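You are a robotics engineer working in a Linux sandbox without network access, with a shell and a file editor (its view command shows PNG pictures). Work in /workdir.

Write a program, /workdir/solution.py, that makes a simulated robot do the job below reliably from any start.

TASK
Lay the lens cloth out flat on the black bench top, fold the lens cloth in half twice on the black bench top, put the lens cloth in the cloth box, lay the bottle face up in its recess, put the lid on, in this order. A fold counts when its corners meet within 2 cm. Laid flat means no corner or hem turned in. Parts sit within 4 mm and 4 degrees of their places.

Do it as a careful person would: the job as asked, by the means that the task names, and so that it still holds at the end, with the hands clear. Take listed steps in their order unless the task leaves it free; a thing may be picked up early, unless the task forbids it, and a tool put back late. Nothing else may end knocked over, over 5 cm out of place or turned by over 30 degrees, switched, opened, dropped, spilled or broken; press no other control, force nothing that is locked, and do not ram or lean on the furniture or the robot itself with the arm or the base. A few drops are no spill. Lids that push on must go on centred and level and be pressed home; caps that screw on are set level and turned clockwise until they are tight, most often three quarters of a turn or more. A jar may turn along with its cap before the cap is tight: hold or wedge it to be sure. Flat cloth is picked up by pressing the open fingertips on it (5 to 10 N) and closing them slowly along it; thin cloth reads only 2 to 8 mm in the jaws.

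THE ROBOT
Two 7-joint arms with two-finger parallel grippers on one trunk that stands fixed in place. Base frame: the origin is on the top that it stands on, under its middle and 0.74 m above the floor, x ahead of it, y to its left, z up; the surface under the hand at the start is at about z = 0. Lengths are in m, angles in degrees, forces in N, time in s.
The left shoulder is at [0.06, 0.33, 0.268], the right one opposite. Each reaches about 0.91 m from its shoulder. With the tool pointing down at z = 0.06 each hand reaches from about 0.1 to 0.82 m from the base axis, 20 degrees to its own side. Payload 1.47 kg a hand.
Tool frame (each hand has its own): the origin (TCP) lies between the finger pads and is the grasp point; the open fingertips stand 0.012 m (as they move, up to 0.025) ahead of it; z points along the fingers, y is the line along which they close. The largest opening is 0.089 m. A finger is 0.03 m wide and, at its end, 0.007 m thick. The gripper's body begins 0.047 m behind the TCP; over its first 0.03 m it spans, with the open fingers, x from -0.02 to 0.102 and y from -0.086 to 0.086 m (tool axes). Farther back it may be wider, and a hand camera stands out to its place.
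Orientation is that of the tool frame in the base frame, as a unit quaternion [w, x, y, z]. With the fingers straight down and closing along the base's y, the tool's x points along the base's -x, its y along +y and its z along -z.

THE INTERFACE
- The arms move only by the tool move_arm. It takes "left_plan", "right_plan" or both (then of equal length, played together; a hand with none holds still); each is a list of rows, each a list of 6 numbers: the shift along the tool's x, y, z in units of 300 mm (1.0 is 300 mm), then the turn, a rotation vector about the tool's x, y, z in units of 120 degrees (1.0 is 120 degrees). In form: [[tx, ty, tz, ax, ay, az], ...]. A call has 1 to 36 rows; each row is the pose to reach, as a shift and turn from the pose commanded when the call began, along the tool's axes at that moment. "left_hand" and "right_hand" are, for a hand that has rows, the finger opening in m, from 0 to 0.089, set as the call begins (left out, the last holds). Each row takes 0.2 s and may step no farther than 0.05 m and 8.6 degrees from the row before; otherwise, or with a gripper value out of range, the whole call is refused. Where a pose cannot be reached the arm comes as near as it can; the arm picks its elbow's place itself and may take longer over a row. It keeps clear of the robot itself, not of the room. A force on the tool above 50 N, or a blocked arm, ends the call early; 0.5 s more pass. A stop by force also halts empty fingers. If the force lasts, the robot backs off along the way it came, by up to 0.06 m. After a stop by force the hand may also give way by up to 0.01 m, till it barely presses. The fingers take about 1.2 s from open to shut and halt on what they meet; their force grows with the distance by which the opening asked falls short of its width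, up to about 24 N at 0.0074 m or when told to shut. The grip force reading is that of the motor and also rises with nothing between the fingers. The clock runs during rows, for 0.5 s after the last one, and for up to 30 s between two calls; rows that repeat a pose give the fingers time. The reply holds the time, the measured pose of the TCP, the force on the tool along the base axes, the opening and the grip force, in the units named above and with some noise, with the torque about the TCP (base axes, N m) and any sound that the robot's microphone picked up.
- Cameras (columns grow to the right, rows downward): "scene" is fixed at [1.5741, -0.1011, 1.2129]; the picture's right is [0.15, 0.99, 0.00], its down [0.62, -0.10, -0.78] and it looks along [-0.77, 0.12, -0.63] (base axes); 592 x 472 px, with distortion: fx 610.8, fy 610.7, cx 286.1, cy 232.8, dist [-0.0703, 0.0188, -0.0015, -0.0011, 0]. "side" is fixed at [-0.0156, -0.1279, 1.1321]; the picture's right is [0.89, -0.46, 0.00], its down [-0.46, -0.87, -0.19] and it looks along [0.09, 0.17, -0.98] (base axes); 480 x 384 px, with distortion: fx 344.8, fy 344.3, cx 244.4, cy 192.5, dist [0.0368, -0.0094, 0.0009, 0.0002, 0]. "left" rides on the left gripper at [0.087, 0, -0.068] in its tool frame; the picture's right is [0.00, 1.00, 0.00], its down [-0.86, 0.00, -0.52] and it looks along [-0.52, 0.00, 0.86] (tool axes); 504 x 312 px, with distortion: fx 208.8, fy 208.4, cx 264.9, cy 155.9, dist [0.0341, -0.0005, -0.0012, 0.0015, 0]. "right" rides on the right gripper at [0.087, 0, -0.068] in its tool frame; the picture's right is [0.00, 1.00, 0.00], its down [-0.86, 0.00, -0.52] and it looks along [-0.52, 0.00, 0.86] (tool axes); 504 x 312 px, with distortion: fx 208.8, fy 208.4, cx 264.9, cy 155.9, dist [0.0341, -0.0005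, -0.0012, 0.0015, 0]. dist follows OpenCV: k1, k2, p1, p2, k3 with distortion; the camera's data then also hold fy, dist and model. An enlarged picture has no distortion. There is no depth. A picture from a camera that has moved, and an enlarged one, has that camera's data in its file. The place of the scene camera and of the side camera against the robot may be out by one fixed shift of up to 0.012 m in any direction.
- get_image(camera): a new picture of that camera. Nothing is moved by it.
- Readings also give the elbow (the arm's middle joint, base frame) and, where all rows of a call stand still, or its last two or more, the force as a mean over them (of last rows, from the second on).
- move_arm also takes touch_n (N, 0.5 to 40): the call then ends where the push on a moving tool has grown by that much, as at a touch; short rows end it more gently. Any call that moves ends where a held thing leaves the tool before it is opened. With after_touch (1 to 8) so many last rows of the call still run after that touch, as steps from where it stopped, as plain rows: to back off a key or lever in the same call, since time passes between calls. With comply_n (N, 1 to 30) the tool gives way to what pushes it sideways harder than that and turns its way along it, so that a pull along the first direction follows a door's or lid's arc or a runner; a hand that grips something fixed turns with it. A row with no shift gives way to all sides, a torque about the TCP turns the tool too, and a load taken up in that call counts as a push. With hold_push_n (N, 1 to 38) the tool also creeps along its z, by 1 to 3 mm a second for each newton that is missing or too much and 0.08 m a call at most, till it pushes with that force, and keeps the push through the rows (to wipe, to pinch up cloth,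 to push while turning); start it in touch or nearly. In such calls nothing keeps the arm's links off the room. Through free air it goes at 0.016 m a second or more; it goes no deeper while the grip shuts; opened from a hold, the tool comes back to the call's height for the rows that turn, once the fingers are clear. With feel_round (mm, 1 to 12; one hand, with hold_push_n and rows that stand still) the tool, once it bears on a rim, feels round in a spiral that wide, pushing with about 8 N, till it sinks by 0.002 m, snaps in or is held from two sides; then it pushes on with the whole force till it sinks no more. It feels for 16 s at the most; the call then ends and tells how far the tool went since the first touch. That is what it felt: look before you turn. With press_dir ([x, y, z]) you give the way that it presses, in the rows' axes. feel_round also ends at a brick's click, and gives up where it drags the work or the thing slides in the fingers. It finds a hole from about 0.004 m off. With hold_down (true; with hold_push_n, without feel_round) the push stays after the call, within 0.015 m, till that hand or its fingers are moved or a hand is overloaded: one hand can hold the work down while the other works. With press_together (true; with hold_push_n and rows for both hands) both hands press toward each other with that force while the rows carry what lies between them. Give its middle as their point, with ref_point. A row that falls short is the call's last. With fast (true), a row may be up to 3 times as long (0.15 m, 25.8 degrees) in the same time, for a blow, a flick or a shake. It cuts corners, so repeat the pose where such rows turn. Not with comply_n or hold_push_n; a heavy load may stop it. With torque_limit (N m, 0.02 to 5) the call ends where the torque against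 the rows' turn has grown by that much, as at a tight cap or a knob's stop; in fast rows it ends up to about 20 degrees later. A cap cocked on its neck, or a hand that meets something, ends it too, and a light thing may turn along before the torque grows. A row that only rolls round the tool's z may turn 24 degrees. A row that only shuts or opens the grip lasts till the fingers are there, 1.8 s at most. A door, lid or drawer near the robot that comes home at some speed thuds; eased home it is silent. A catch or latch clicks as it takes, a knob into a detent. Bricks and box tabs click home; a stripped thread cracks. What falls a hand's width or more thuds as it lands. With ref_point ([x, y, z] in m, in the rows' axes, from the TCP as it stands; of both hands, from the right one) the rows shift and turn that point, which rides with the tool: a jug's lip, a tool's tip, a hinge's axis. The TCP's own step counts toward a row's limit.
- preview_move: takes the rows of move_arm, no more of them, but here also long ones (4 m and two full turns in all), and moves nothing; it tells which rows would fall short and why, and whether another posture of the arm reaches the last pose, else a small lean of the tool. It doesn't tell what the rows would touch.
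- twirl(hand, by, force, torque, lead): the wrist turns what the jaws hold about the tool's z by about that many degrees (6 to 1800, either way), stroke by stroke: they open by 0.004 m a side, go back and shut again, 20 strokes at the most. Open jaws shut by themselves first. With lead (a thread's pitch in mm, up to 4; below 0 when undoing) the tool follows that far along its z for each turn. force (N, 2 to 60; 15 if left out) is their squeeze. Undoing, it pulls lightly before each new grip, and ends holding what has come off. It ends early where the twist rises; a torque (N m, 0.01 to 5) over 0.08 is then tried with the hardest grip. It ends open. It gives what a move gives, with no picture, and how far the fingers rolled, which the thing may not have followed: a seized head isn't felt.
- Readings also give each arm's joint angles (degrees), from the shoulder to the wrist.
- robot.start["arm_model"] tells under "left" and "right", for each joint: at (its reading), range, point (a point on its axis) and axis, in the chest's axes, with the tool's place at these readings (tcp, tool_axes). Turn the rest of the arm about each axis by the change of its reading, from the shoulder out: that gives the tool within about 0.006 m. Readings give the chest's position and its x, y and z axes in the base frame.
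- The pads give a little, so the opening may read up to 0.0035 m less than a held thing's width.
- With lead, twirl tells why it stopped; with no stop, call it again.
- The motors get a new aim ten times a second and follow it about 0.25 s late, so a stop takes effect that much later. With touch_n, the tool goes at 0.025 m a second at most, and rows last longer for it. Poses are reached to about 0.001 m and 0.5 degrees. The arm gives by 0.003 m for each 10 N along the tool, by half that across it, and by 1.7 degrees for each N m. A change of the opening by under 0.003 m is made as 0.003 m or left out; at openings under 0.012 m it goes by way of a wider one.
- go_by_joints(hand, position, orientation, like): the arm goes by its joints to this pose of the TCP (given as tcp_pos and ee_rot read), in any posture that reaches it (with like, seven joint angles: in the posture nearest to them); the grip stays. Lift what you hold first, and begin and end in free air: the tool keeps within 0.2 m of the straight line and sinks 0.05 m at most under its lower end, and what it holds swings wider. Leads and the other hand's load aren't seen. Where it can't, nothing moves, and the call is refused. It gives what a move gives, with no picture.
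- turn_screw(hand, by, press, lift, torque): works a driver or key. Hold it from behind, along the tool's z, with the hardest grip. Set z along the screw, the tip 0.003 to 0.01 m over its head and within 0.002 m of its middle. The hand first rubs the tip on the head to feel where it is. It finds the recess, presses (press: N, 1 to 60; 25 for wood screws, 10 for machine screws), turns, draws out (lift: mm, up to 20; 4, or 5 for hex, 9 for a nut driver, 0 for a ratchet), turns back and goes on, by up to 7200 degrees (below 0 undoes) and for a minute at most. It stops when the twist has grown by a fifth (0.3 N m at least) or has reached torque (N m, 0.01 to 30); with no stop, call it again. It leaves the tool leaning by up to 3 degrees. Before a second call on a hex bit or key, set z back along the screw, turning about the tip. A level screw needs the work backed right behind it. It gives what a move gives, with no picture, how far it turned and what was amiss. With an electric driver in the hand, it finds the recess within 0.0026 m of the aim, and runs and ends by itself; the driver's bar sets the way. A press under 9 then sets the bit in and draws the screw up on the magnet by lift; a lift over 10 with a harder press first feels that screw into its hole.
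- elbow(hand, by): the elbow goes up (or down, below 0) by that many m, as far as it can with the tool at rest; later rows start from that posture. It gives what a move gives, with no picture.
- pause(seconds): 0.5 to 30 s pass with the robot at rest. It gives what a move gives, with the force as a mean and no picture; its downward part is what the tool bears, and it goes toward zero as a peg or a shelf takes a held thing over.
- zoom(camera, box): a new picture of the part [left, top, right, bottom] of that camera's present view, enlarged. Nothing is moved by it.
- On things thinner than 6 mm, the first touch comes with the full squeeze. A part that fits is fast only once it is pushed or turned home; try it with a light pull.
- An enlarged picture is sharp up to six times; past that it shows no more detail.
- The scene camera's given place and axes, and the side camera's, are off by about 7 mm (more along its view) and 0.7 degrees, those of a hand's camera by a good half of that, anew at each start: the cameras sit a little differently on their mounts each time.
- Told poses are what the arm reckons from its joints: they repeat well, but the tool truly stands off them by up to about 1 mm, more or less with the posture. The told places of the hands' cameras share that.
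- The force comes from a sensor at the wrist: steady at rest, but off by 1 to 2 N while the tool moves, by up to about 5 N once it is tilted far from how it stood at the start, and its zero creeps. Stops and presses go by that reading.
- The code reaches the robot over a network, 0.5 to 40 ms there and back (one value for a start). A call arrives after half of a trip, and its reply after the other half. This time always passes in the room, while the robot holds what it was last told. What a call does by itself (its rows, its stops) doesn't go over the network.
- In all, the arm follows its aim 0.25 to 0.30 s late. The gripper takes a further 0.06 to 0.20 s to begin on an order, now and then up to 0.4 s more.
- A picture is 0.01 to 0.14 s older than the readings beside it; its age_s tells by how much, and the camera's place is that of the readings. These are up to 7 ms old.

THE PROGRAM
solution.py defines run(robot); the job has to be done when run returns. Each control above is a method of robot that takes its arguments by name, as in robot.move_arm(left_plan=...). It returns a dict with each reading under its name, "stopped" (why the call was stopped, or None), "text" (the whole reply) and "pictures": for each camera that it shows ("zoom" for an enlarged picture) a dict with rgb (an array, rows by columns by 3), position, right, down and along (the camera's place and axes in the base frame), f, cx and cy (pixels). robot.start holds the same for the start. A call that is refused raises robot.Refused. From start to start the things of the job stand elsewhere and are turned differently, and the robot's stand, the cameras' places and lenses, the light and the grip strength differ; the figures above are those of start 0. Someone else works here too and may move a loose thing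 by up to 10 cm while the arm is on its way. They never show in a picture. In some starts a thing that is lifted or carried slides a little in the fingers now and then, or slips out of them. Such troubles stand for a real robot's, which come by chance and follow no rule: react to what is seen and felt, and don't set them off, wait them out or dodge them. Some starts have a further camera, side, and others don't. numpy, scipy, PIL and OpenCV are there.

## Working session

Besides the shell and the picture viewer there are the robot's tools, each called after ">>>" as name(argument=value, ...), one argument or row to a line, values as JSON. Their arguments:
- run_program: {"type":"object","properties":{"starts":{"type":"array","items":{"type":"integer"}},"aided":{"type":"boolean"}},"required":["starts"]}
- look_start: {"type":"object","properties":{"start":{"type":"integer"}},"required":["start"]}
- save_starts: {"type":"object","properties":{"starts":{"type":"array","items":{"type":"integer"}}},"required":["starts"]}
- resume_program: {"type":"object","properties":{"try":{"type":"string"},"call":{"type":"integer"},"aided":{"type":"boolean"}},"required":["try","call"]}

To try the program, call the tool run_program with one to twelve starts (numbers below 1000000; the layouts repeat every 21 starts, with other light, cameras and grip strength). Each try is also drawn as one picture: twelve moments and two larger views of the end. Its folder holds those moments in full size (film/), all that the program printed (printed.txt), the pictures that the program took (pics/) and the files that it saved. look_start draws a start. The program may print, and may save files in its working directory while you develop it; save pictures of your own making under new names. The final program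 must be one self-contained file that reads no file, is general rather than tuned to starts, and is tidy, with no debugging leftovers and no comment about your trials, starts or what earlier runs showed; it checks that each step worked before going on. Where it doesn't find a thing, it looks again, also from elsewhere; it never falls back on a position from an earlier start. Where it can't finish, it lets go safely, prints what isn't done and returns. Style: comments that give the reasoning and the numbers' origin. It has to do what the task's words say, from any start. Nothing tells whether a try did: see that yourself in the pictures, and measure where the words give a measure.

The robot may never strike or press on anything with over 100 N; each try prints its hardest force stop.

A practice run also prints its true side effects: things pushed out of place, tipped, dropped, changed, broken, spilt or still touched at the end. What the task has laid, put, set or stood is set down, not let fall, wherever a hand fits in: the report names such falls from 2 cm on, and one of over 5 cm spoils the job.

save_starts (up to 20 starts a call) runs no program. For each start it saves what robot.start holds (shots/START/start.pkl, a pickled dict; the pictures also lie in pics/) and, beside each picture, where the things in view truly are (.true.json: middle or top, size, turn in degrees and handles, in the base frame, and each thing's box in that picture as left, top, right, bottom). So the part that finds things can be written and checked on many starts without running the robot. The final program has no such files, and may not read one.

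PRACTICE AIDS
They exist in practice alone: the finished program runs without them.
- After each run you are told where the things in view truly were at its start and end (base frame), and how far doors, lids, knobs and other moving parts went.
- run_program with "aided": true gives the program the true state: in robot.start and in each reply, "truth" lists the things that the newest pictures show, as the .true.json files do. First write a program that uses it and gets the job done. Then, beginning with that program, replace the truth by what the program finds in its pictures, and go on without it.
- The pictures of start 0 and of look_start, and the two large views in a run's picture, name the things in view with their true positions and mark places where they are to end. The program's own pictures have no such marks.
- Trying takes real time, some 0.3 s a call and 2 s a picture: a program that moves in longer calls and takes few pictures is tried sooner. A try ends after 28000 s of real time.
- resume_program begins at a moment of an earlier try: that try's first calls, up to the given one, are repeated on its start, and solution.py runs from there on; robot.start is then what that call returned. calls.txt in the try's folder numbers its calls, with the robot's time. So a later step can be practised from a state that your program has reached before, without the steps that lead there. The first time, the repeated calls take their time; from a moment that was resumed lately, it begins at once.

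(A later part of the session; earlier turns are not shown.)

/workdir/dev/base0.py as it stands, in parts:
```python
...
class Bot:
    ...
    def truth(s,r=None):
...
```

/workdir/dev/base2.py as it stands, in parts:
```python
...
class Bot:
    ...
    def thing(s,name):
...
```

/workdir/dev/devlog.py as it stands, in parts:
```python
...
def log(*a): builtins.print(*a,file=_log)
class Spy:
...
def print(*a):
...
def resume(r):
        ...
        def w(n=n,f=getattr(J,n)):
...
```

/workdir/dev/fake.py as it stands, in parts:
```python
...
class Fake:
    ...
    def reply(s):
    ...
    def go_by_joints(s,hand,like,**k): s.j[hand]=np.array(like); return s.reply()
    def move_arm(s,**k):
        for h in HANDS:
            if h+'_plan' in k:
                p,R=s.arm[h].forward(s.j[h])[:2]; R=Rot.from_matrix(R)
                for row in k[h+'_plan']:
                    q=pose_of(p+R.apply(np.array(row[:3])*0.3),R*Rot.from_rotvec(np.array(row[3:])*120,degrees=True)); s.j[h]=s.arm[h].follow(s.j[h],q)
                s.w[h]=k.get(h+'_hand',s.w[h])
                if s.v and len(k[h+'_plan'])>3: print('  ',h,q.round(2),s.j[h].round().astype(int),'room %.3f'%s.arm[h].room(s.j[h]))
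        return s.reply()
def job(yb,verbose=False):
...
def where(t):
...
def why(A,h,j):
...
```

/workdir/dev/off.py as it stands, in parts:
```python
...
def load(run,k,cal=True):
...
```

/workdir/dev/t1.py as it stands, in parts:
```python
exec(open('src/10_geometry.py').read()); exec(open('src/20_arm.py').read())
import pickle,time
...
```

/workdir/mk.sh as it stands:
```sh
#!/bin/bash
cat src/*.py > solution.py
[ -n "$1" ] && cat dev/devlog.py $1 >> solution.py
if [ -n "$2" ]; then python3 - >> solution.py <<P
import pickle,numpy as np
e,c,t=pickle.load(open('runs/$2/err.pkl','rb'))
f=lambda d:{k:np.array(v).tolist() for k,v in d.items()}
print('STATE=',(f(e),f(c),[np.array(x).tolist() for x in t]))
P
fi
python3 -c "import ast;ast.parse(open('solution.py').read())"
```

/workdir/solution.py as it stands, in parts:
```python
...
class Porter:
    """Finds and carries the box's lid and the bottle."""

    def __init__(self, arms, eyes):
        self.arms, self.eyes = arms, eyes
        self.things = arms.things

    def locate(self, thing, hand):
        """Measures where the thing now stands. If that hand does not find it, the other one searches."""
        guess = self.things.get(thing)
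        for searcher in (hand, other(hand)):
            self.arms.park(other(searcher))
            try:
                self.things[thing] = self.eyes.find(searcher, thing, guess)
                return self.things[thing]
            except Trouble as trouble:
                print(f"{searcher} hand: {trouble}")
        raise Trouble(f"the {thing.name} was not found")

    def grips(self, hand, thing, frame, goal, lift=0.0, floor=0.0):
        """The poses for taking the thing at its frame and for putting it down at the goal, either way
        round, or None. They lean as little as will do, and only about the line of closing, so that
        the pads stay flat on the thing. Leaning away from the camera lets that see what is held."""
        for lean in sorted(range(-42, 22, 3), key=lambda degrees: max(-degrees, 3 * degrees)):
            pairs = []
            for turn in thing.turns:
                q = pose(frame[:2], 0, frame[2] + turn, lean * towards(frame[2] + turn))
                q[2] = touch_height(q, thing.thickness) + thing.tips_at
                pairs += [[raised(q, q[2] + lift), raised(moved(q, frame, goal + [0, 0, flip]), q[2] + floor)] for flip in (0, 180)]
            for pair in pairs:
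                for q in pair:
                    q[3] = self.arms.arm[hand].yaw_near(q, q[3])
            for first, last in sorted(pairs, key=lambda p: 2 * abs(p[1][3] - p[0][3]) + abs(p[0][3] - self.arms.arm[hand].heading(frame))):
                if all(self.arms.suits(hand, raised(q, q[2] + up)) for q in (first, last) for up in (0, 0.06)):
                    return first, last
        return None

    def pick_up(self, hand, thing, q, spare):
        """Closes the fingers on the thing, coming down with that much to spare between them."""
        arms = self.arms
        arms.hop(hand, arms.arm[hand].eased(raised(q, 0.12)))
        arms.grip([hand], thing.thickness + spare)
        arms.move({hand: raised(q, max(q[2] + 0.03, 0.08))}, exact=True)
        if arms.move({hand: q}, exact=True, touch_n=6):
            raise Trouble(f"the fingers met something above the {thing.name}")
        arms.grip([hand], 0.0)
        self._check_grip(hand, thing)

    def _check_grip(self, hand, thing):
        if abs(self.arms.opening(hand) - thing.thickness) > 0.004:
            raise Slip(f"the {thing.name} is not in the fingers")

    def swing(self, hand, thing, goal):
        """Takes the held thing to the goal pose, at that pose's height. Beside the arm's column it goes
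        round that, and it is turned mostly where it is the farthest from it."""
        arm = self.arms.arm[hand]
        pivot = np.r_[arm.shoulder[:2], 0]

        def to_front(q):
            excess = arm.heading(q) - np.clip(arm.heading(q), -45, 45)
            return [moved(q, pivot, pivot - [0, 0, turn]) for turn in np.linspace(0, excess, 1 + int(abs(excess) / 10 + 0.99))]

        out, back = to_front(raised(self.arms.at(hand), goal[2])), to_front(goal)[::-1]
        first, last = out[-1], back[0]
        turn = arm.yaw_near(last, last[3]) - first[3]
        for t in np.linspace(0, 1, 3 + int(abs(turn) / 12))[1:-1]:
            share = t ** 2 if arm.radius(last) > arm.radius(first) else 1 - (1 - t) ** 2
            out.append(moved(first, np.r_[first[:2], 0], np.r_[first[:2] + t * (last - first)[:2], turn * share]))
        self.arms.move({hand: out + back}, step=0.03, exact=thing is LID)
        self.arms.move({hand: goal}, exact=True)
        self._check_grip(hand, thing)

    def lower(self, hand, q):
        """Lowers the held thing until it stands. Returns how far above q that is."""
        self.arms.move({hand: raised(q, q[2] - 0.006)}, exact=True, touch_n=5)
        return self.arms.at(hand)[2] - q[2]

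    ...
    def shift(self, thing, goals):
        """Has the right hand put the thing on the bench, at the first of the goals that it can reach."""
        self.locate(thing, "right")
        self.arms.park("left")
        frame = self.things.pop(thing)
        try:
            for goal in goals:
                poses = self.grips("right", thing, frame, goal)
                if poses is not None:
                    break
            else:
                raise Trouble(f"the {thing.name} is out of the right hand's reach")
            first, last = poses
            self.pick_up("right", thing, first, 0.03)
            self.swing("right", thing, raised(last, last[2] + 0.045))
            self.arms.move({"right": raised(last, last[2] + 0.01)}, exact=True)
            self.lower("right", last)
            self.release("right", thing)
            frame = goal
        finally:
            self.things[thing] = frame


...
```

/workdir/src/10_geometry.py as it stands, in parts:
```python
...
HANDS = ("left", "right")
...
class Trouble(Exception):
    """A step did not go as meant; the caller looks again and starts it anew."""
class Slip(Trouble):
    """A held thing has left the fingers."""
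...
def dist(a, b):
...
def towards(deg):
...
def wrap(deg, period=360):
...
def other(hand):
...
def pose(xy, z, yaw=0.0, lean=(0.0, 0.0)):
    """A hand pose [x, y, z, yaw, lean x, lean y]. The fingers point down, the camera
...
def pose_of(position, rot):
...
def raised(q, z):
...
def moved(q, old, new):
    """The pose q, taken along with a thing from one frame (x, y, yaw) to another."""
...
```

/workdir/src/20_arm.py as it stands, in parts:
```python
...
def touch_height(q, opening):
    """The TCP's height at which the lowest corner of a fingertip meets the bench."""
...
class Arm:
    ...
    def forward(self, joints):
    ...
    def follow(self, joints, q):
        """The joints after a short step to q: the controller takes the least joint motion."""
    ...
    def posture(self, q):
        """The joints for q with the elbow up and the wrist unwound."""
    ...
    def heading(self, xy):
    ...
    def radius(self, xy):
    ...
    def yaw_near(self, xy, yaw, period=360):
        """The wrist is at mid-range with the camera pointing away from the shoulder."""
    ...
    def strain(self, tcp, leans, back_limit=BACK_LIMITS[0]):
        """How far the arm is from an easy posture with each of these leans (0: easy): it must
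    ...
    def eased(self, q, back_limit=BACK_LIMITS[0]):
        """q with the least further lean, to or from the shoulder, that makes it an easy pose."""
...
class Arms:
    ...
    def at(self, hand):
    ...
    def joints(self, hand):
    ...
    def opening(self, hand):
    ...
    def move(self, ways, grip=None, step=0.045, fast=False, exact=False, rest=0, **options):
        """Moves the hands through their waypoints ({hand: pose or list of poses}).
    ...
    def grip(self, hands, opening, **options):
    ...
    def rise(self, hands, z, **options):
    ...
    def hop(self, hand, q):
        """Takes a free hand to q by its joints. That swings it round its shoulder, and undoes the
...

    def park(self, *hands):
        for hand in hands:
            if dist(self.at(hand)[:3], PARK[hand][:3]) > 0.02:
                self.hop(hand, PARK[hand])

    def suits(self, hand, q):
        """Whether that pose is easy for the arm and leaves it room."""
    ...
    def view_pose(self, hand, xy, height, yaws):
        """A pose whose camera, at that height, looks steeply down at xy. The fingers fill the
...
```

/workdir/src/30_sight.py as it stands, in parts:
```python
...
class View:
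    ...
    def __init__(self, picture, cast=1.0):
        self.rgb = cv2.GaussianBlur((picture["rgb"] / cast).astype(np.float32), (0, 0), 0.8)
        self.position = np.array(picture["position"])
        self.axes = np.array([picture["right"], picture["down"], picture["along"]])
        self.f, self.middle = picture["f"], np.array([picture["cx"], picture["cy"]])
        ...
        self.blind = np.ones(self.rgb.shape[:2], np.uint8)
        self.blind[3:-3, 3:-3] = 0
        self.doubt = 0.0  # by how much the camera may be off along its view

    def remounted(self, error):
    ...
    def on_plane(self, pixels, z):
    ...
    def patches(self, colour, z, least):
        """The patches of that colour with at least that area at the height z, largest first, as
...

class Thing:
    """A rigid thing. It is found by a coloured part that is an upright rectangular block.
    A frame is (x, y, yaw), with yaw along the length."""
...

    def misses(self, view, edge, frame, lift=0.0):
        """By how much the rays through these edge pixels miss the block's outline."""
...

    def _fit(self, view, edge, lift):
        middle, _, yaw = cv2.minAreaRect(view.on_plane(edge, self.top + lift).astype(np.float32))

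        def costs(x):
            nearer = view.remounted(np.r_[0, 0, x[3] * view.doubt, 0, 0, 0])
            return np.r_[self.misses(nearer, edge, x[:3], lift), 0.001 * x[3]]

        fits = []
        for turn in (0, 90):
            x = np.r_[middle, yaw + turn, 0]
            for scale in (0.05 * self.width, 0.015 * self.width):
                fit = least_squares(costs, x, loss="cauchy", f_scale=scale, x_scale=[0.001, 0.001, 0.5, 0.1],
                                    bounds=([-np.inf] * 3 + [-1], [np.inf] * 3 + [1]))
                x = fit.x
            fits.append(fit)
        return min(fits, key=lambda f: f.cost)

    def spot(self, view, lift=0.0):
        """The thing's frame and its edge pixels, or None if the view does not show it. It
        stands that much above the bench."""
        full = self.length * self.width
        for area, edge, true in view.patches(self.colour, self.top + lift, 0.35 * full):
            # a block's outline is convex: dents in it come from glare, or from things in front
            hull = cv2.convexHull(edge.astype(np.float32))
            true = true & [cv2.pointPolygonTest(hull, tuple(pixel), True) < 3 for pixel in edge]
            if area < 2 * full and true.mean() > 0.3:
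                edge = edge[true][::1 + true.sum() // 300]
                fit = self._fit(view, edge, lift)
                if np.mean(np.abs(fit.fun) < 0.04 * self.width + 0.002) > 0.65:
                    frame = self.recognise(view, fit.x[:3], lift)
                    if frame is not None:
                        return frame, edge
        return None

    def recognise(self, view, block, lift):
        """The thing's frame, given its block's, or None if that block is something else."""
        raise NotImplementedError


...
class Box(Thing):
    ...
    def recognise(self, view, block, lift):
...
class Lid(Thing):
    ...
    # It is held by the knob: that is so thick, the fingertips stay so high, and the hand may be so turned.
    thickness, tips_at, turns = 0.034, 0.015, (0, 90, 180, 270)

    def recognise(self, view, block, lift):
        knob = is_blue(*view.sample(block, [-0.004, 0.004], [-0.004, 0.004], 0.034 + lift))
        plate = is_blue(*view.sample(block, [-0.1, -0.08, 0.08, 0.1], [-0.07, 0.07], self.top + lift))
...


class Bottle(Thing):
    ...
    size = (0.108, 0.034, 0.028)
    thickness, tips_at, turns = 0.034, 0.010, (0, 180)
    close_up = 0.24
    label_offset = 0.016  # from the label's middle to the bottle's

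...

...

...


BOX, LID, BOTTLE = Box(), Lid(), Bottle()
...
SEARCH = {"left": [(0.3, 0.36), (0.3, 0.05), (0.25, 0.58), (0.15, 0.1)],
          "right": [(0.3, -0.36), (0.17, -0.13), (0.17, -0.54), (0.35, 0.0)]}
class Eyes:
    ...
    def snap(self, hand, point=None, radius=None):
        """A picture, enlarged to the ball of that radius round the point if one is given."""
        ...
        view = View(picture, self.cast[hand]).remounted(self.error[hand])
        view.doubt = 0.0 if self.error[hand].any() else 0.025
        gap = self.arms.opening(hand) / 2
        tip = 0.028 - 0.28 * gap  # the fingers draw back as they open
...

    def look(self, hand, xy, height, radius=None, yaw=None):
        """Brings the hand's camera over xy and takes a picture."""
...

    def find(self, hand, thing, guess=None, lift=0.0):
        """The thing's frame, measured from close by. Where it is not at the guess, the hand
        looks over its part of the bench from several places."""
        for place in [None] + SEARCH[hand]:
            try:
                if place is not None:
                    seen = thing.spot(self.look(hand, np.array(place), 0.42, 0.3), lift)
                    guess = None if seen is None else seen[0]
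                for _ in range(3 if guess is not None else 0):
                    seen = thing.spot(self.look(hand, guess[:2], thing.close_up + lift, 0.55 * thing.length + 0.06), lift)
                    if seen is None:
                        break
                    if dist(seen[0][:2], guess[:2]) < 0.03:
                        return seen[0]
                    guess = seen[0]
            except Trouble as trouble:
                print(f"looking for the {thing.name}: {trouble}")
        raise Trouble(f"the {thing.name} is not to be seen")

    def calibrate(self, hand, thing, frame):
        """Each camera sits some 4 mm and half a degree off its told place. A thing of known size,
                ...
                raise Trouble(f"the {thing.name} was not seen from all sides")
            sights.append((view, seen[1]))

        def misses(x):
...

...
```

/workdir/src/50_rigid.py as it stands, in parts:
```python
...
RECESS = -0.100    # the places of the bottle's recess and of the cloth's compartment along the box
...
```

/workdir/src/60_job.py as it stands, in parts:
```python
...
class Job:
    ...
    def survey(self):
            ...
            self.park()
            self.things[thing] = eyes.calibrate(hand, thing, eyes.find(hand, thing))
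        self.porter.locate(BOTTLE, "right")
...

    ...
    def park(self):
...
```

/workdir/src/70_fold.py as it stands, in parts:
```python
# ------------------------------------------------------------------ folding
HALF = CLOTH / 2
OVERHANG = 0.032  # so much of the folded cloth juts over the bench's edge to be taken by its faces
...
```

```bash
cd /workdir && cat > dev/t15.py <<'E'
exec(open('/workdir/dev/fake.py').read())
import builtins
for yb in (-0.07,0.03,0.08):
    J=job(yb); P=J.porter; A=J.arms; box=J.things.pop(BOX); J.place[0]=0.3475
    rec=np.r_[box[:2]+[RECESS,0],90]
    for h in HANDS:
      s=np.sign(rec[1]-A.arm[h].shoulder[1]) if h=='left' else -1
      for lean in (24,30,36,42):
        for lx in (0,8,15):
          out=[]
          for up in (0,0.06):
            q=pose(rec[:2],0.042+up,-90*s,(lx,lean*s)); arm=A.arm[h]
            st=arm.strain(q[:3],q[None,4:])[0]; j=arm.posture(q); w=why(A,h,j)
            out.append('st %.3f room %.3f gap %.3f j2 %d j4 %d j7 %d'%(st,w['all'],w['gap'],j[1],j[3],j[6]))
          builtins.print(yb,h,lean,lx,out)
E
python3 dev/t15.py | sed -E 's/array//g; s/ +/ /g' | grep -v "0.08 right"
```

```text
-0.07 left 24 0 ['st 0.008 room -0.008 gap 0.408 j2 -35 j4 180 j7 129', 'st 0.078 room -0.067 gap 0.411 j2 -53 j4 176 j7 121']
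-0.07 left 24 8 ['st 0.000 room 0.030 gap 0.418 j2 -27 j4 175 j7 127', 'st 0.051 room -0.026 gap 0.421 j2 -43 j4 171 j7 119']
-0.07 left 24 15 ['st 0.000 room 0.037 gap 0.422 j2 -19 j4 170 j7 125', 'st 0.014 room 0.008 gap 0.424 j2 -34 j4 167 j7 118']
-0.07 left 30 0 ['st 0.000 room 0.017 gap 0.386 j2 -29 j4 176 j7 137', 'st 0.027 room -0.049 gap 0.388 j2 -46 j4 173 j7 127']
-0.07 left 30 8 ['st 0.000 room 0.033 gap 0.397 j2 -21 j4 171 j7 135', 'st 0.008 room -0.008 gap 0.398 j2 -37 j4 168 j7 125']
-0.07 left 30 15 ['st 0.000 room 0.040 gap 0.408 j2 -14 j4 167 j7 133', 'st 0.000 room 0.029 gap 0.409 j2 -29 j4 164 j7 124']
-0.07 left 36 0 ['st 0.000 room 0.030 gap 0.366 j2 -21 j4 172 j7 146', 'st 0.000 room -0.027 gap 0.366 j2 -39 j4 170 j7 133']
-0.07 left 36 8 ['st 0.000 room 0.037 gap 0.377 j2 -14 j4 168 j7 144', 'st 0.000 room 0.015 gap 0.377 j2 -31 j4 166 j7 132']
-0.07 left 36 15 ['st 0.000 room 0.043 gap 0.389 j2 -8 j4 164 j7 141', 'st 0.000 room 0.046 gap 0.388 j2 -23 j4 162 j7 131']
-0.07 left 42 0 ['st 0.000 room 0.034 gap 0.347 j2 -13 j4 168 j7 156', 'st 0.000 room 0.000 gap 0.346 j2 -32 j4 167 j7 140']
-0.07 left 42 8 ['st 0.000 room 0.040 gap 0.358 j2 -6 j4 164 j7 152', 'st 0.000 room 0.043 gap 0.357 j2 -24 j4 163 j7 139']
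-0.07 left 42 15 ['st 0.000 room 0.046 gap 0.370 j2 -1 j4 160 j7 149', 'st 0.000 room 0.049 gap 0.369 j2 -17 j4 159 j7 138']
-0.07 right 24 0 ['st 0.000 room 0.038 gap 0.024 j2 33 j4 112 j7 -28', 'st 0.000 room 0.042 gap 0.028 j2 26 j4 112 j7 -26']
-0.07 right 24 8 ['st 0.000 room 0.044 gap 0.030 j2 34 j4 108 j7 -44', 'st 0.000 room 0.052 gap 0.033 j2 27 j4 109 j7 -40']
-0.07 right 24 15 ['st 0.000 room 0.045 gap 0.037 j2 35 j4 105 j7 -53', 'st 0.000 room 0.056 gap 0.039 j2 28 j4 105 j7 -48']
-0.07 right 30 0 ['st 0.000 room 0.048 gap 0.027 j2 34 j4 116 j7 -38', 'st 0.000 room 0.041 gap 0.031 j2 25 j4 116 j7 -35']
-0.07 right 30 8 ['st 0.000 room 0.054 gap 0.033 j2 34 j4 111 j7 -58', 'st 0.000 room 0.051 gap 0.037 j2 26 j4 112 j7 -52']
-0.07 right 30 15 ['st 0.000 room 0.052 gap 0.040 j2 35 j4 108 j7 -67', 'st 0.000 room 0.061 gap 0.042 j2 27 j4 109 j7 -60']
-0.07 right 36 0 ['st 0.000 room 0.050 gap 0.030 j2 37 j4 117 j7 -55', 'st 0.000 room 0.038 gap 0.034 j2 26 j4 119 j7 -52']
-0.07 right 36 8 ['st 0.000 room 0.063 gap 0.037 j2 36 j4 111 j7 -81', 'st 0.000 room 0.049 gap 0.040 j2 26 j4 114 j7 -69']
-0.07 right 36 15 ['st 0.000 room 0.059 gap 0.043 j2 35 j4 109 j7 -84', 'st 0.000 room 0.061 gap 0.046 j2 27 j4 111 j7 -74']
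-0.07 right 42 0 ['st 0.000 room 0.059 gap 0.034 j2 48 j4 116 j7 -81', 'st 0.000 room 0.047 gap 0.036 j2 33 j4 117 j7 -83']
-0.07 right 42 8 ['st 0.000 room 0.077 gap 0.040 j2 39 j4 107 j7 -118', 'st 0.000 room 0.050 gap 0.044 j2 27 j4 113 j7 -94']
-0.07 right 42 15 ['st 0.000 room 0.063 gap 0.046 j2 35 j4 109 j7 -104', 'st 0.000 room 0.061 gap 0.049 j2 26 j4 112 j7 -91']
0.03 left 24 0 ['st 0.008 room -0.008 gap 0.444 j2 -35 j4 180 j7 -129', 'st 0.078 room -0.068 gap 0.432 j2 -53 j4 176 j7 -121']
0.03 left 24 8 ['st 0.000 room 0.030 gap 0.449 j2 -27 j4 175 j7 -127', 'st 0.051 room -0.027 gap 0.438 j2 -43 j4 171 j7 -119']
0.03 left 24 15 ['st 0.000 room 0.036 gap 0.450 j2 -19 j4 170 j7 -125', 'st 0.015 room 0.007 gap 0.439 j2 -34 j4 167 j7 -118']
0.03 left 30 0 ['st 0.000 room 0.017 gap 0.459 j2 -29 j4 176 j7 -137', 'st 0.027 room -0.049 gap 0.438 j2 -46 j4 173 j7 -127']
0.03 left 30 8 ['st 0.000 room 0.033 gap 0.459 j2 -21 j4 171 j7 -135', 'st 0.008 room -0.008 gap 0.442 j2 -37 j4 169 j7 -125']
0.03 left 30 15 ['st 0.000 room 0.039 gap 0.459 j2 -14 j4 167 j7 -133', 'st 0.000 room 0.029 gap 0.444 j2 -29 j4 164 j7 -124']
0.03 left 36 0 ['st 0.000 room 0.030 gap 0.466 j2 -21 j4 172 j7 -146', 'st 0.000 room -0.027 gap 0.447 j2 -39 j4 170 j7 -133']
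0.03 left 36 8 ['st 0.000 room 0.036 gap 0.468 j2 -14 j4 168 j7 -144', 'st 0.000 room 0.015 gap 0.450 j2 -31 j4 166 j7 -132']
0.03 left 36 15 ['st 0.000 room 0.042 gap 0.469 j2 -8 j4 164 j7 -141', 'st 0.000 room 0.046 gap 0.451 j2 -23 j4 162 j7 -131']
0.03 left 42 0 ['st 0.000 room 0.034 gap 0.471 j2 -13 j4 168 j7 -156', 'st 0.000 room -0.000 gap 0.456 j2 -32 j4 167 j7 -140']
0.03 left 42 8 ['st 0.000 room 0.040 gap 0.472 j2 -6 j4 164 j7 -152', 'st 0.000 room 0.043 gap 0.459 j2 -24 j4 163 j7 -139']
0.03 left 42 15 ['st 0.000 room 0.045 gap 0.476 j2 -1 j4 160 j7 -149', 'st 0.000 room 0.049 gap 0.460 j2 -17 j4 159 j7 -138']
0.03 right 24 0 ['st 0.000 room -0.002 gap 0.005 j2 49 j4 84 j7 -19', 'st 0.000 room 0.008 gap 0.009 j2 43 j4 84 j7 -18']
0.03 right 24 8 ['st 0.000 room 0.008 gap 0.011 j2 50 j4 81 j7 -30', 'st 0.000 room 0.013 gap 0.015 j2 44 j4 81 j7 -28']
0.03 right 24 15 ['st 0.000 room 0.015 gap 0.018 j2 52 j4 77 j7 -38', 'st 0.000 room 0.017 gap 0.021 j2 46 j4 77 j7 -35']
0.03 right 30 0 ['st 0.000 room 0.005 gap 0.004 j2 48 j4 90 j7 -24', 'st 0.000 room 0.015 gap 0.009 j2 41 j4 90 j7 -22']
0.03 right 30 8 ['st 0.000 room 0.016 gap 0.011 j2 49 j4 87 j7 -38', 'st 0.000 room 0.021 gap 0.015 j2 42 j4 87 j7 -35']
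0.03 right 30 15 ['st 0.000 room 0.022 gap 0.017 j2 50 j4 83 j7 -47', 'st 0.000 room 0.024 gap 0.020 j2 43 j4 84 j7 -43']
0.03 right 36 0 ['st 0.000 room 0.014 gap 0.004 j2 48 j4 94 j7 -31', 'st 0.000 room 0.022 gap 0.008 j2 40 j4 95 j7 -29']
0.03 right 36 8 ['st 0.000 room 0.028 gap 0.010 j2 49 j4 91 j7 -49', 'st 0.000 room 0.029 gap 0.015 j2 41 j4 92 j7 -45']
0.03 right 36 15 ['st 0.000 room 0.033 gap 0.016 j2 50 j4 87 j7 -58', 'st 0.000 room 0.032 gap 0.020 j2 42 j4 89 j7 -53']
0.03 right 42 0 ['st 0.000 room 0.032 gap 0.004 j2 50 j4 97 j7 -41', 'st 0.000 room 0.033 gap 0.007 j2 41 j4 99 j7 -39']
0.03 right 42 8 ['st 0.000 room 0.050 gap 0.010 j2 51 j4 93 j7 -64', 'st 0.000 room 0.042 gap 0.015 j2 42 j4 95 j7 -59']
0.03 right 42 15 ['st 0.000 room 0.048 gap 0.016 j2 50 j4 89 j7 -75', 'st 0.000 room 0.041 gap 0.020 j2 42 j4 91 j7 -67']
0.08 left 24 0 ['st 0.000 room 0.044 gap 0.441 j2 -23 j4 172 j7 -143', 'st 0.000 room -0.016 gap 0.414 j2 -39 j4 169 j7 -134']
0.08 left 24 8 ['st 0.000 room 0.063 gap 0.449 j2 -17 j4 168 j7 -138', 'st 0.000 room 0.020 gap 0.421 j2 -31 j4 165 j7 -131']
0.08 left 24 15 ['st 0.000 room 0.068 gap 0.455 j2 -11 j4 164 j7 -135', 'st 0.000 room 0.055 gap 0.427 j2 -24 j4 161 j7 -129']
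0.08 left 30 0 ['st 0.000 room 0.061 gap 0.449 j2 -17 j4 168 j7 -151', 'st 0.000 room 0.008 gap 0.427 j2 -32 j4 165 j7 -140']
0.08 left 30 8 ['st 0.000 room 0.067 gap 0.456 j2 -11 j4 164 j7 -146', 'st 0.000 room 0.043 gap 0.433 j2 -25 j4 161 j7 -138']
0.08 left 30 15 ['st 0.000 room 0.072 gap 0.464 j2 -6 j4 160 j7 -142', 'st 0.000 room 0.074 gap 0.439 j2 -19 j4 158 j7 -135']
0.08 left 36 0 ['st 0.000 room 0.065 gap 0.459 j2 -9 j4 163 j7 -159', 'st 0.000 room 0.036 gap 0.434 j2 -25 j4 162 j7 -147']
0.08 left 36 8 ['st 0.000 room 0.071 gap 0.466 j2 -5 j4 160 j7 -153', 'st 0.000 room 0.070 gap 0.441 j2 -19 j4 158 j7 -144']
0.08 left 36 15 ['st 0.000 room 0.076 gap 0.475 j2 0 j4 156 j7 -148', 'st 0.000 room 0.076 gap 0.449 j2 -13 j4 155 j7 -141']
0.08 left 42 0 ['st 0.000 room 0.069 gap 0.473 j2 -2 j4 159 j7 -166', 'st 0.000 room 0.068 gap 0.443 j2 -17 j4 158 j7 -153']
0.08 left 42 8 ['st 0.000 room 0.075 gap 0.481 j2 1 j4 156 j7 -159', 'st 0.000 room 0.076 gap 0.451 j2 -12 j4 155 j7 -150']
0.08 left 42 15 ['st 0.000 room 0.077 gap 0.490 j2 4 j4 152 j7 -153', 'st 0.000 room 0.076 gap 0.459 j2 -7 j4 151 j7 -146']
```

View /workdir/runs/046_start2/s093_left.png

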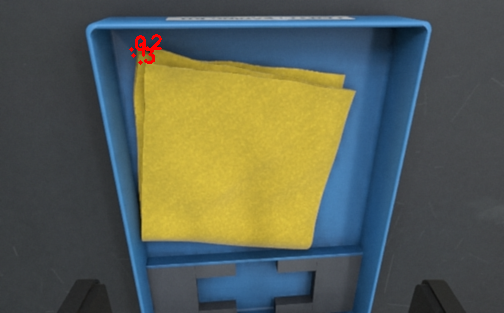

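```bash
cd /workdir && python3 - <<'E'
import re
p='src/30_sight.py'; s=open(p).read()
s=s.replace('''        self.doubt = 0.0  # by how much the camera may be off along its view
''','')
s=s.replace('''        view.doubt = 0.0 if self.error[hand].any() else 0.025
''','')
old=s[s.index('    def _fit(self, view, edge, lift):'):s.index('    def recognise(self, view, block, lift):\n        """The thing')]
new='''    def _fit(self, view, edge, lift):
        """Fits x, y, yaw and lift; the lift shows in how large the block looks."""
        middle, _, yaw = cv2.minAreaRect(view.on_plane(edge, self.top + lift).astype(np.float32))
        bounds = [-np.inf] * 3 + [-0.025], [np.inf] * 3 + [0.085]
        fits = []
        for turn in (0, 90):
            x = np.r_[middle, yaw + turn, lift]
            for scale in (0.05 * self.width, 0.015 * self.width):
                fit = least_squares(lambda x: np.r_[self.misses(view, edge, x[:3], x[3]), 0.04 * (x[3] - lift)], x,
                                    loss="cauchy", f_scale=scale, x_scale=[0.001, 0.001, 0.5, 0.002], bounds=bounds)
                x = fit.x
            fits.append(fit)
        return min(fits, key=lambda f: f.cost)

    def spot(self, view, lift=0.0):
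        """A sight of the thing, or None if the view does not show it. It is expected to stand
        that much above the bench."""
        full = self.length * self.width
        for area, edge, true in view.patches(self.colour, self.top + lift, 0.35 * full):
            # a block's outline is convex: dents in it come from glare, or from things in front
            hull = cv2.convexHull(edge.astype(np.float32))
            true = true & [cv2.pointPolygonTest(hull, tuple(pixel), True) < 3 for pixel in edge]
            if area < 2 * full and true.mean() > 0.3:
                edge = edge[true][::1 + true.sum() // 300]
                fit = self._fit(view, edge, lift)
                if np.mean(np.abs(fit.fun) < 0.04 * self.width + 0.002) > 0.65:
                    frame = self.recognise(view, fit.x[:3], fit.x[3])
                    if frame is not None:
                        return Sight(frame, fit.x[3], edge)
        return None

'''
s=s.replace(old,new)
s=s.replace('class Thing:\n','Sight = namedtuple("Sight", "frame lift edge")\n\n\nclass Thing:\n')
open(p,'w').write(s)
E
cat > dev/t16.py <<'E'
exec(open('/workdir/dev/off.py').read())
import os
for run in sorted(glob.glob('/workdir/runs/02[4-9]_*')):
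    if not os.path.exists(run+'/err.pkl'): continue
    r=os.path.basename(run); fs=sorted(glob.glob(run+'/s0[0-4]*_*.pkl'))
    for f in fs[:14]:
        if 'scene' in f: continue
        k=int(os.path.basename(f)[1:4]); v,t=load(r,k)
        for T,n in ((BOX,'cloth box'),(LID,'box lid'),(BOTTLE,'cleaner bottle')):
            if n not in t or dist(v.position[:2],t[n]['centre'][:2])>0.2: continue
            s=T.spot(v)
            if s is not None and (T is BOTTLE or k%3==0): print(r,k,T.name,'d',((s.frame[:2]-t[n]['centre'][:2])*1000).round(1),'yaw %.1f'%wrap(s.frame[2]-t[n]['yaw'],90),'lift %.1f'%(s.lift*1000),'cam %.2f'%v.position[2])
E
python3 dev/t16.py | head -90
```

```text
024_start1 6 box d [-1.9  1.2] yaw 0.1 lift 0.2 cam 0.43
024_start1 12 box d [-1.1  1. ] yaw 0.1 lift -0.1 cam 0.31
024_start1 21 lid d [0.1 1.9] yaw -0.2 lift -0.1 cam 0.36
024_start1 27 lid d [0.5 2.4] yaw -0.2 lift 0.1 cam 0.43
024_start1 32 bottle d [-0.9  0.7] yaw 0.1 lift 0.7 cam 0.25
024_start2 6 box d [-0.6  0.3] yaw -0.2 lift 0.3 cam 0.43
024_start2 12 box d [-0.5 -0.1] yaw -0.2 lift -0.0 cam 0.31
024_start2 21 lid d [2.4 1.3] yaw -0.3 lift -0.3 cam 0.35
024_start2 27 lid d [2.7 2.1] yaw -0.4 lift 0.1 cam 0.42
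024_start2 29 bottle d [ 0.  -0.7] yaw -0.2 lift -0.1 cam 0.24
024_start20 12 box d [ 1.1 -0.4] yaw 0.3 lift 0.7 cam 0.31
024_start20 21 lid d [2.2 0.8] yaw -0.3 lift -0.1 cam 0.36
024_start20 32 bottle d [0.1 1.5] yaw -0.0 lift 1.1 cam 0.25
024_start20 34 bottle d [0.5 1.3] yaw 0.0 lift 0.8 cam 0.25
024_start3 12 box d [0.2 0.7] yaw 0.6 lift 0.5 cam 0.31
024_start3 21 lid d [-1.1 -0. ] yaw -0.5 lift -0.3 cam 0.35
024_start3 27 lid d [-0.4 -0.1] yaw -0.5 lift 0.1 cam 0.42
024_start3 32 bottle d [-3.5  1.4] yaw -0.4 lift 0.4 cam 0.24
024_start5 6 box d [-1.7  0.3] yaw -0.2 lift -0.9 cam 0.42
024_start5 12 box d [-0.8 -0.1] yaw -0.1 lift 0.0 cam 0.30
024_start5 21 lid d [-0.3 -1.1] yaw -0.4 lift -0.1 cam 0.35
024_start5 27 lid d [-0.3 -1.1] yaw -0.4 lift -0.2 cam 0.42
024_start5 30 bottle d [-1.7 -2.4] yaw -0.2 lift 1.3 cam 0.24
029_start0 6 box d [-0.2  0.2] yaw -0.1 lift 0.5 cam 0.42
029_start0 12 box d [-0.6  0.6] yaw -0.1 lift 0.0 cam 0.29
029_start0 21 lid d [-1.5  1. ] yaw 0.3 lift -0.2 cam 0.35
029_start0 30 bottle d [-1.   1.8] yaw 0.4 lift 1.2 cam 0.24
029_start13 12 box d [0.3 1.3] yaw 0.9 lift 0.4 cam 0.29
029_start13 21 lid d [-0.   1.9] yaw -0.0 lift -0.0 cam 0.35
029_start13 27 lid d [1.4 2.5] yaw -0.1 lift 0.7 cam 0.42
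029_start13 29 bottle d [-0.  -0.3] yaw 0.1 lift 0.7 cam 0.24
029_start16 6 box d [-0.6  0.5] yaw -0.5 lift 1.4 cam 0.42
029_start16 12 box d [0.1 0.4] yaw -0.4 lift -0.0 cam 0.30
029_start16 21 lid d [ 0.2 -0.7] yaw -0.1 lift 0.2 cam 0.35
029_start16 30 bottle d [-1.7 -0.9] yaw -0.1 lift -0.0 cam 0.24
029_start16 32 bottle d [-1.8 -1.2] yaw -0.2 lift 0.1 cam 0.24
029_start18 12 box d [ 0.6 -0.3] yaw 0.2 lift 0.3 cam 0.29
029_start18 21 lid d [ 0.2 -1.6] yaw -0.4 lift 0.1 cam 0.35
029_start18 29 bottle d [-0.4 -2. ] yaw 0.2 lift 0.3 cam 0.24
029_start3 12 box d [0.3 0.6] yaw 0.5 lift 0.3 cam 0.31
029_start3 21 lid d [-1.1 -0. ] yaw -0.5 lift -0.2 cam 0.35
029_start3 27 lid d [-0.6 -0. ] yaw -0.5 lift -0.0 cam 0.42
029_start3 32 bottle d [-3.   1.1] yaw -0.4 lift 0.6 cam 0.24
029_start6 6 box d [-1.7  0.1] yaw 0.3 lift 0.9 cam 0.43
029_start6 12 box d [0. 0.] yaw 0.4 lift 0.4 cam 0.31
029_start6 21 lid d [0.8 1.2] yaw -0.2 lift 0.2 cam 0.36
029_start6 29 bottle d [ 0.3 -0.5] yaw -0.3 lift -2.7 cam 0.43
029_start6 31 bottle d [ 1.5 -1.2] yaw -0.1 lift 0.7 cam 0.25
029_start6 33 bottle d [ 1.7 -0.9] yaw -0.1 lift 1.0 cam 0.25
```

```bash
cd /workdir && python3 - <<'E'
p='src/30_sight.py'; s=open(p).read()
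old=s[s.index('    def find(self, hand, thing'):s.index('    def calibrate(')]
new='''    def find(self, hand, thing, guess=None, lift=0.0):
        """A sight of the thing from close by. Where it is not at the guess, the hand looks over
        its part of the bench from several places."""
        for place in [None] + SEARCH[hand]:
            try:
                if place is not None:
                    seen = thing.spot(self.look(hand, np.array(place), 0.42, 0.3))
                    guess, lift = (None, 0.0) if seen is None else seen[:2]
                for _ in range(3 if guess is not None else 0):
                    seen = thing.spot(self.look(hand, guess[:2], thing.close_up + lift, 0.55 * thing.length + 0.06), lift)
                    if seen is None:
                        break
                    if dist(seen.frame[:2], guess[:2]) < 0.03:
                        return seen
                    guess, lift = seen[:2]
            except Trouble as trouble:
                print(f"looking for the {thing.name}: {trouble}")
        raise Trouble(f"the {thing.name} is not to be seen")

'''
s=s.replace(old,new).replace('sights.append((view, seen[1]))','sights.append((view, seen.edge))')
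s=s.replace('''    thickness, tips_at, turns = 0.034, 0.015, (0, 90, 180, 270)
''','''    thickness, tips_at, turns = 0.034, 0.015, (0, 90, 180, 270)
    # Its seat: so far along the box, so turned against it, and so high (the box's height less the lip).
    seat = (0.0, 0, 0.042)
''').replace('''    thickness, tips_at, turns = 0.034, 0.010, (0, 180)
''','''    thickness, tips_at, turns = 0.034, 0.008, (0, 180)
    seat = (-0.100, 90, 0.004)
''')
open(p,'w').write(s)
p='src/60_job.py'; s=open(p).read()
s=s.replace("eyes.calibrate(hand, thing, eyes.find(hand, thing))","eyes.calibrate(hand, thing, eyes.find(hand, thing).frame)")
open(p,'w').write(s)
E
cat > src/50_rigid.py <<'E'
# ------------------------------------------------------------- rigid things
class Porter:
    """Finds and carries the box's lid and the bottle."""

    def __init__(self, arms, eyes):
        self.arms, self.eyes = arms, eyes
        self.things = arms.things

    def locate(self, thing, hand, lift=0.0):
        """Measures where the thing now stands. If that hand does not find it, the other one searches."""
        for searcher in (hand, other(hand)):
            self.arms.park(other(searcher))
            try:
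                seen = self.eyes.find(searcher, thing, self.things.get(thing), lift)
                self.things[thing] = seen.frame
                return seen
            except Trouble as trouble:
                print(f"{searcher} hand: {trouble}")
        raise Trouble(f"the {thing.name} was not found")

    def grips(self, hand, thing, frame, goal, lift=0.0, floor=0.0):
        """The poses for taking the thing at its frame and for putting it down at the goal, either way
        round, or None. They lean as little as will do, and only about the line of closing, so that
        the pads stay flat on the thing. Leaning away from the camera lets that see what is held."""
        for lean in sorted(range(-42, 22, 3), key=lambda degrees: max(-degrees, 3 * degrees)):
            pairs = []
            for turn in thing.turns:
                q = pose(frame[:2], 0, frame[2] + turn, lean * towards(frame[2] + turn))
                q[2] = touch_height(q, thing.thickness) + thing.tips_at
                pairs += [[raised(q, q[2] + lift), raised(moved(q, frame, goal + [0, 0, flip]), q[2] + floor)] for flip in (0, 180)]
            for pair in pairs:
                for q in pair:
                    q[3] = self.arms.arm[hand].yaw_near(q, q[3])
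            for first, last in sorted(pairs, key=lambda p: 2 * abs(p[1][3] - p[0][3]) + abs(p[0][3] - self.arms.arm[hand].heading(frame))):
                if all(self.arms.suits(hand, raised(q, q[2] + up)) for q in (first, last) for up in (0, 0.025)):
                    return first, last
        return None

    def pick_up(self, hand, thing, q, spare):
        """Closes the fingers on the thing, coming down with that much to spare between them."""
        arms = self.arms
        arms.hop(hand, arms.arm[hand].eased(raised(q, max(0.12, q[2] + 0.05))))
        arms.move({hand: raised(q, q[2] + 0.035)}, grip=thing.thickness + spare, rest=2)
        if arms.move({hand: q}, exact=True, touch_n=6):
            raise Trouble(f"the fingers met something above the {thing.name}")
        arms.grip([hand], 0.0)
        self._check_grip(hand, thing)

    def _check_grip(self, hand, thing):
        if abs(self.arms.opening(hand) - thing.thickness) > 0.004:
            raise Slip(f"the {thing.name} is not in the fingers")

    def swing(self, hand, thing, goal):
        """Takes the held thing to the goal pose, at that pose's height. Beside the arm's column it goes
        round that, and it is turned mostly where it is the farthest from it."""
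        arm = self.arms.arm[hand]
        pivot = np.r_[arm.shoulder[:2], 0]

        def to_front(q):
            excess = arm.heading(q) - np.clip(arm.heading(q), -45, 45)
            return [moved(q, pivot, pivot - [0, 0, turn]) for turn in np.linspace(0, excess, 1 + int(abs(excess) / 10 + 0.99))]

        out, back = to_front(raised(self.arms.at(hand), goal[2])), to_front(goal)[::-1]
        first, last = out[-1], back[0]
        turn = arm.yaw_near(last, last[3]) - first[3]
        for t in np.linspace(0, 1, 3 + int(abs(turn) / 12))[1:-1]:
            share = t ** 2 if arm.radius(last) > arm.radius(first) else 1 - (1 - t) ** 2
            out.append(moved(first, np.r_[first[:2], 0], np.r_[first[:2] + t * (last - first)[:2], turn * share]))
        self.arms.move({hand: out + back}, step=0.03, exact=thing is LID)
        self._check_grip(hand, thing)

    def lower(self, hand, q):
        """Lowers the held thing until it stands. Returns how far above q that is."""
        self.arms.move({hand: raised(q, q[2] - 0.006)}, exact=True, touch_n=5)
        return self.arms.at(hand)[2] - q[2]

    def release(self, hand, thing, spare=0.012):
        self.arms.grip([hand], thing.thickness + spare)
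        self.arms.rise([hand], self.arms.at(hand)[2] + 0.02, exact=True)
        self.arms.rise([hand], 0.135)

    def shift(self, thing, goals):
        """Has the right hand put the thing on the bench, at the first of the goals that it can reach."""
        self.locate(thing, "right")
        self.arms.park("left")
        frame = self.things.pop(thing)
        try:
            for goal in goals:
                poses = self.grips("right", thing, frame, goal)
                if poses is not None:
                    break
            else:
                raise Trouble(f"the {thing.name} is out of the right hand's reach")
            first, last = poses
            self.pick_up("right", thing, first, 0.03)
            self.swing("right", thing, raised(last, last[2] + 0.045))
            self.arms.move({"right": raised(last, last[2] + 0.01)}, exact=True)
            self.lower("right", last)
            self.release("right", thing)
            frame = goal
        finally:
            self.things[thing] = frame

    def in_hand(self, hand, thing, q, frame, lift):
        """Where the held thing truly is, if it was at that frame and lift when the hand took it at q."""
        now = self.arms.at(hand)
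        centre = moved(pose(frame[:2], 0, frame[2]), q[[0, 1, 3]], now[[0, 1, 3]])
        lift += now[2] - q[2]
        seen = thing.spot(self.eyes.snap(hand, np.r_[centre[:2], lift + thing.top], thing.length), lift)
        print("in hand", None if seen is None else np.r_[seen.frame[:2] - centre[:2], wrap(seen.frame[2] - centre[3], 180), seen.lift - lift])

    def install(self, thing, middle, off=(0, 0, 0)):
        arms = self.arms
        along, turn, floor = thing.seat
        if dist(self.things[thing][:2], middle) > 0.1:
            self.shift(thing, [np.r_[middle, self.things[BOX][2] + turn]])
        box = self.locate(BOX, "left").frame
        goal = np.r_[box[:2] + along * towards(box[2]), box[2] + turn] + off
        frame = self.locate(thing, "left").frame
        del self.things[BOX], self.things[thing]
        first, last = self.grips("left", thing, frame, goal, 0, floor)
        self.pick_up("left", thing, first, 0.03)
        arms.rise(["left"], first[2] + 0.02, exact=True)
        self.in_hand("left", thing, first, frame, 0.0)
        self.swing("left", thing, raised(last, first[2] + 0.058))
        arms.move({"left": raised(last, last[2] + 0.018)}, exact=True, step=0.02)
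        self.in_hand("left", thing, first, frame, 0.0)
        print("high", self.lower("left", last), arms.robot.n)
        if thing is LID:
            arms.grip(["left"], 0.0, rest=5, hold_push_n=15)
            print("pressed", arms.at("left")[2] - last[2])
        self.release("left", thing, 0.006 if thing is BOTTLE else 0.02)
        self.things[BOX], self.things[thing] = box, goal
        seen = self.locate(thing, "left", floor)
        print("seated", seen.frame - goal, seen.lift - floor)


E
sed -i 's/^HALF = CLOTH \/ 2/BOX_FLOOR = 0.004\nCOMPARTMENT = 0.038  # the place of the cloth'"'"'s compartment along the box\nHALF = CLOTH \/ 2/' src/70_fold.py
cat > dev/t15.py <<'E'
exec(open('/workdir/dev/fake.py').read())
import builtins
Fake.n=0
print=lambda *a:None
for yb in (-0.17,-0.07,0.03,0.08,0.13,0.18):
    J=job(yb); P=J.porter; A=J.arms; J.place[0]=0.3475
    def find(hand,thing,guess,lift): A.hop(hand,A.view_pose(hand,guess[:2],thing.close_up+lift,A.arm[hand].heading(guess)+np.array([0,-45,45,-90,90]))); return Sight(guess,lift,None)
    J.eyes.find=find; P.in_hand=lambda *a:None; P._check_grip=lambda *a:None
    for T,f in ((BOTTLE,np.r_[J.place,90]),(LID,np.r_[J.place-[0,0.02],0])):
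        box=np.array([0.305,yb+0.35,0]); J.things[BOX]=box; J.things[T]=f
        try: P.install(T,f[:2])
        except Exception as t: builtins.print(yb,T.name,where(t))
E
python3 dev/t15.py
```

```text
0.03 bottle the left arm has no room that way [('install', 126), ('move', 244)]
0.08 bottle the left arm has no room that way [('install', 126), ('move', 244)]
0.13 bottle the left arm has no room that way [('install', 126), ('move', 244)]
0.18 bottle the left arm has no room that way [('install', 126), ('move', 244)]
```

```bash
cd /workdir && cat >> dev/t15.py <<'E'
        if T is BOTTLE: builtins.print(yb,A.at('left').round(3),A.joints('left').round(),why(A,'left',A.joints('left')),A.arm['left'].posture(A.at('left')).round())
E
python3 dev/t15.py; sed -n 120,130p src/50_rigid.py
```

```text
-0.17 [  0.176   0.134   0.149  44.03  -12.    -18.   ] [ 49. -36.  25. 160.  -3.  66. 114.] {'wall': (0.016, 7.0), 'pole': (0.046, 19.0), 'col': 0.095, 'cam': 0.216, 'all': 0.016, 'gap': 0.273} [ 49. -36.  25. 160.  -3.  66. 114.]
-0.07 [  0.224   0.219   0.152  70.951   6.    -24.   ] [ 24. -34.  23. 158.  -1.  75. 112.] {'wall': (0.013, 7.0), 'pole': (0.149, 12.0), 'col': 0.077, 'cam': 0.216, 'all': 0.013, 'gap': 0.367} [ 24. -34.  23. 158.  -1.  75. 112.]
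0.03 bottle the left arm has no room that way [('install', 126), ('move', 244)]
0.03 [  0.205   0.38    0.094 -90.     12.766  40.39 ] [  13.  -32.  -63.  162.   -5.   71. -123.] {'wall': (0.014, 8.0), 'pole': (0.225, 0.0), 'col': 0.046, 'cam': 0.172, 'all': 0.014, 'gap': 0.518} [ -12.  -19.  -35.  162.    9.   72. -138.]
0.08 bottle the left arm has no room that way [('install', 126), ('move', 244)]
0.08 [  0.205   0.43    0.095 -90.     11.531  31.939] [   8.  -32.  -60.  159.  -12.   70. -123.] {'wall': (0.009, 8.0), 'pole': (0.225, 0.0), 'col': 0.075, 'cam': 0.169, 'all': 0.009, 'gap': 0.51} [ -24.  -19.  -26.  159.    5.   69. -140.]
0.13 bottle the left arm has no room that way [('install', 126), ('move', 244)]
0.13 [  0.205   0.48    0.093 -90.     14.606  21.089] [   5.  -27.  -55.  156.  -18.   68. -121.] {'wall': (0.031, 8.0), 'pole': (0.225, 0.0), 'col': 0.092, 'cam': 0.157, 'all': 0.031, 'gap': 0.498} [ -32.  -17.  -17.  157.   -2.   65. -136.]
0.18 bottle the left arm has no room that way [('install', 126), ('move', 244)]
0.18 [  0.205   0.53    0.092 -90.      8.518  11.735] [  -3.  -30.  -54.  158.  -26.   60. -122.] {'wall': (0.01, 8.0), 'pole': (0.225, 0.0), 'col': 0.105, 'cam': 0.147, 'all': 0.01, 'gap': 0.485} [ -38.  -20.  -17.  159.   -6.   55. -139.]
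        del self.things[BOX], self.things[thing]
        first, last = self.grips("left", thing, frame, goal, 0, floor)
        self.pick_up("left", thing, first, 0.03)
        arms.rise(["left"], first[2] + 0.02, exact=True)
        self.in_hand("left", thing, first, frame, 0.0)
        self.swing("left", thing, raised(last, first[2] + 0.058))
        arms.move({"left": raised(last, last[2] + 0.018)}, exact=True, step=0.02)
        self.in_hand("left", thing, first, frame, 0.0)
        print("high", self.lower("left", last), arms.robot.n)
        if thing is LID:
            arms.grip(["left"], 0.0, rest=5, hold_push_n=15)
```

```bash
cd /workdir && python3 - <<'E'
p='src/20_arm.py'; s=open(p).read()
s=s.replace('''    def park(self, *hands):
        for hand in hands:''','''    def elbow_up(self, hand):
        """Undoes the elbow's drift towards the wall with the hand at rest."""
        self.now = self.robot.elbow(hand=hand, by=0.1)

    def park(self, *hands):
        for hand in hands:''')
open(p,'w').write(s)
p='src/50_rigid.py'; s=open(p).read()
s=s.replace('''        arms.move({"left": raised(last, last[2] + 0.018)}, exact=True, step=0.02)
''','''        arms.elbow_up("left")
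        arms.move({"left": raised(last, last[2] + 0.018)}, exact=True, step=0.02)
''')
open(p,'w').write(s)
p='dev/fake.py'; s=open(p).read()
s=s.replace('''    def move_arm(s,**k):''','''    def elbow(s,hand,by):
        arm=s.arm[hand]; j=s.j[hand]; p,R=arm.forward(j)[:2]; q=pose_of(p,Rot.from_matrix(R))
        for _ in range(60):
            tcp,rot,pts,ax=arm.forward(j); n=np.linalg.svd(np.vstack([np.cross(ax,tcp-pts).T,ax.T]))[2][-1]
            c=[arm.follow(j+d*n,q) for d in (-3,3)]; z=[arm.forward(x)[2][3][2] for x in c]
            if max(z)<=pts[3][2]: break
            j=c[int(np.argmax(z))]
        s.j[hand]=j; return s.reply()
    def move_arm(s,**k):''')
open(p,'w').write(s)
E
python3 dev/t15.py
cat > dev/r1.py <<'E'
def main(r):
    J=resume(r); A=J.arms; P=J.porter
    J.park()
    P.install(BOTTLE,J.place); log(r.truth['cleaner bottle'],r.truth['cloth box']); print(r.n)
    P.install(LID,J.place-[0,0.02]); log(r.truth['box lid'],r.truth['cloth box'])
    J.park()
E
./mk.sh dev/r1.py 024_start2
```

```text
-0.17 [  0.176   0.134   0.149  44.03  -12.    -18.   ] [ 49. -36.  25. 160.  -3.  66. 114.] {'wall': (0.016, 7.0), 'pole': (0.046, 19.0), 'col': 0.095, 'cam': 0.216, 'all': 0.016, 'gap': 0.273} [ 49. -36.  25. 160.  -3.  66. 114.]
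-0.07 [  0.224   0.219   0.152  70.951   6.    -24.   ] [ 24. -34.  23. 158.  -1.  75. 112.] {'wall': (0.013, 7.0), 'pole': (0.149, 12.0), 'col': 0.077, 'cam': 0.216, 'all': 0.013, 'gap': 0.367} [ 24. -34.  23. 158.  -1.  75. 112.]
0.03 [  0.224   0.441   0.152 -71.022   6.     24.   ] [ -24.  -34.  -23.  158.    1.   75. -112.] {'wall': (0.012, 8.0), 'pole': (0.161, 7.0), 'col': 0.076, 'cam': 0.216, 'all': 0.012, 'gap': 0.41} [ -24.  -34.  -23.  158.    1.   75. -112.]
0.08 [  0.192   0.491   0.148 -55.453  -6.     24.   ] [ -41.  -35.  -25.  159.    3.   71. -117.] {'wall': (0.012, 8.0), 'pole': (0.13, 6.0), 'col': 0.082, 'cam': 0.216, 'all': 0.012, 'gap': 0.381} [ -41.  -35.  -25.  159.    3.   71. -117.]
0.13 [  0.176   0.526   0.149 -44.068 -12.     18.   ] [ -49.  -36.  -25.  160.    3.   66. -114.] {'wall': (0.016, 8.0), 'pole': (0.105, 6.0), 'col': 0.095, 'cam': 0.216, 'all': 0.016, 'gap': 0.358} [ -49.  -36.  -25.  160.    3.   66. -114.]
0.18 [  0.178   0.548   0.161   9.025 -12.      6.   ] [-57. -43. -16. 164.   3.  59. -61.] {'wall': (0.02, 8.0), 'pole': (0.07, 6.0), 'col': 0.113, 'cam': 0.216, 'all': 0.02, 'gap': 0.326} [-57. -43. -16. 164.   3.  59. -61.]
```

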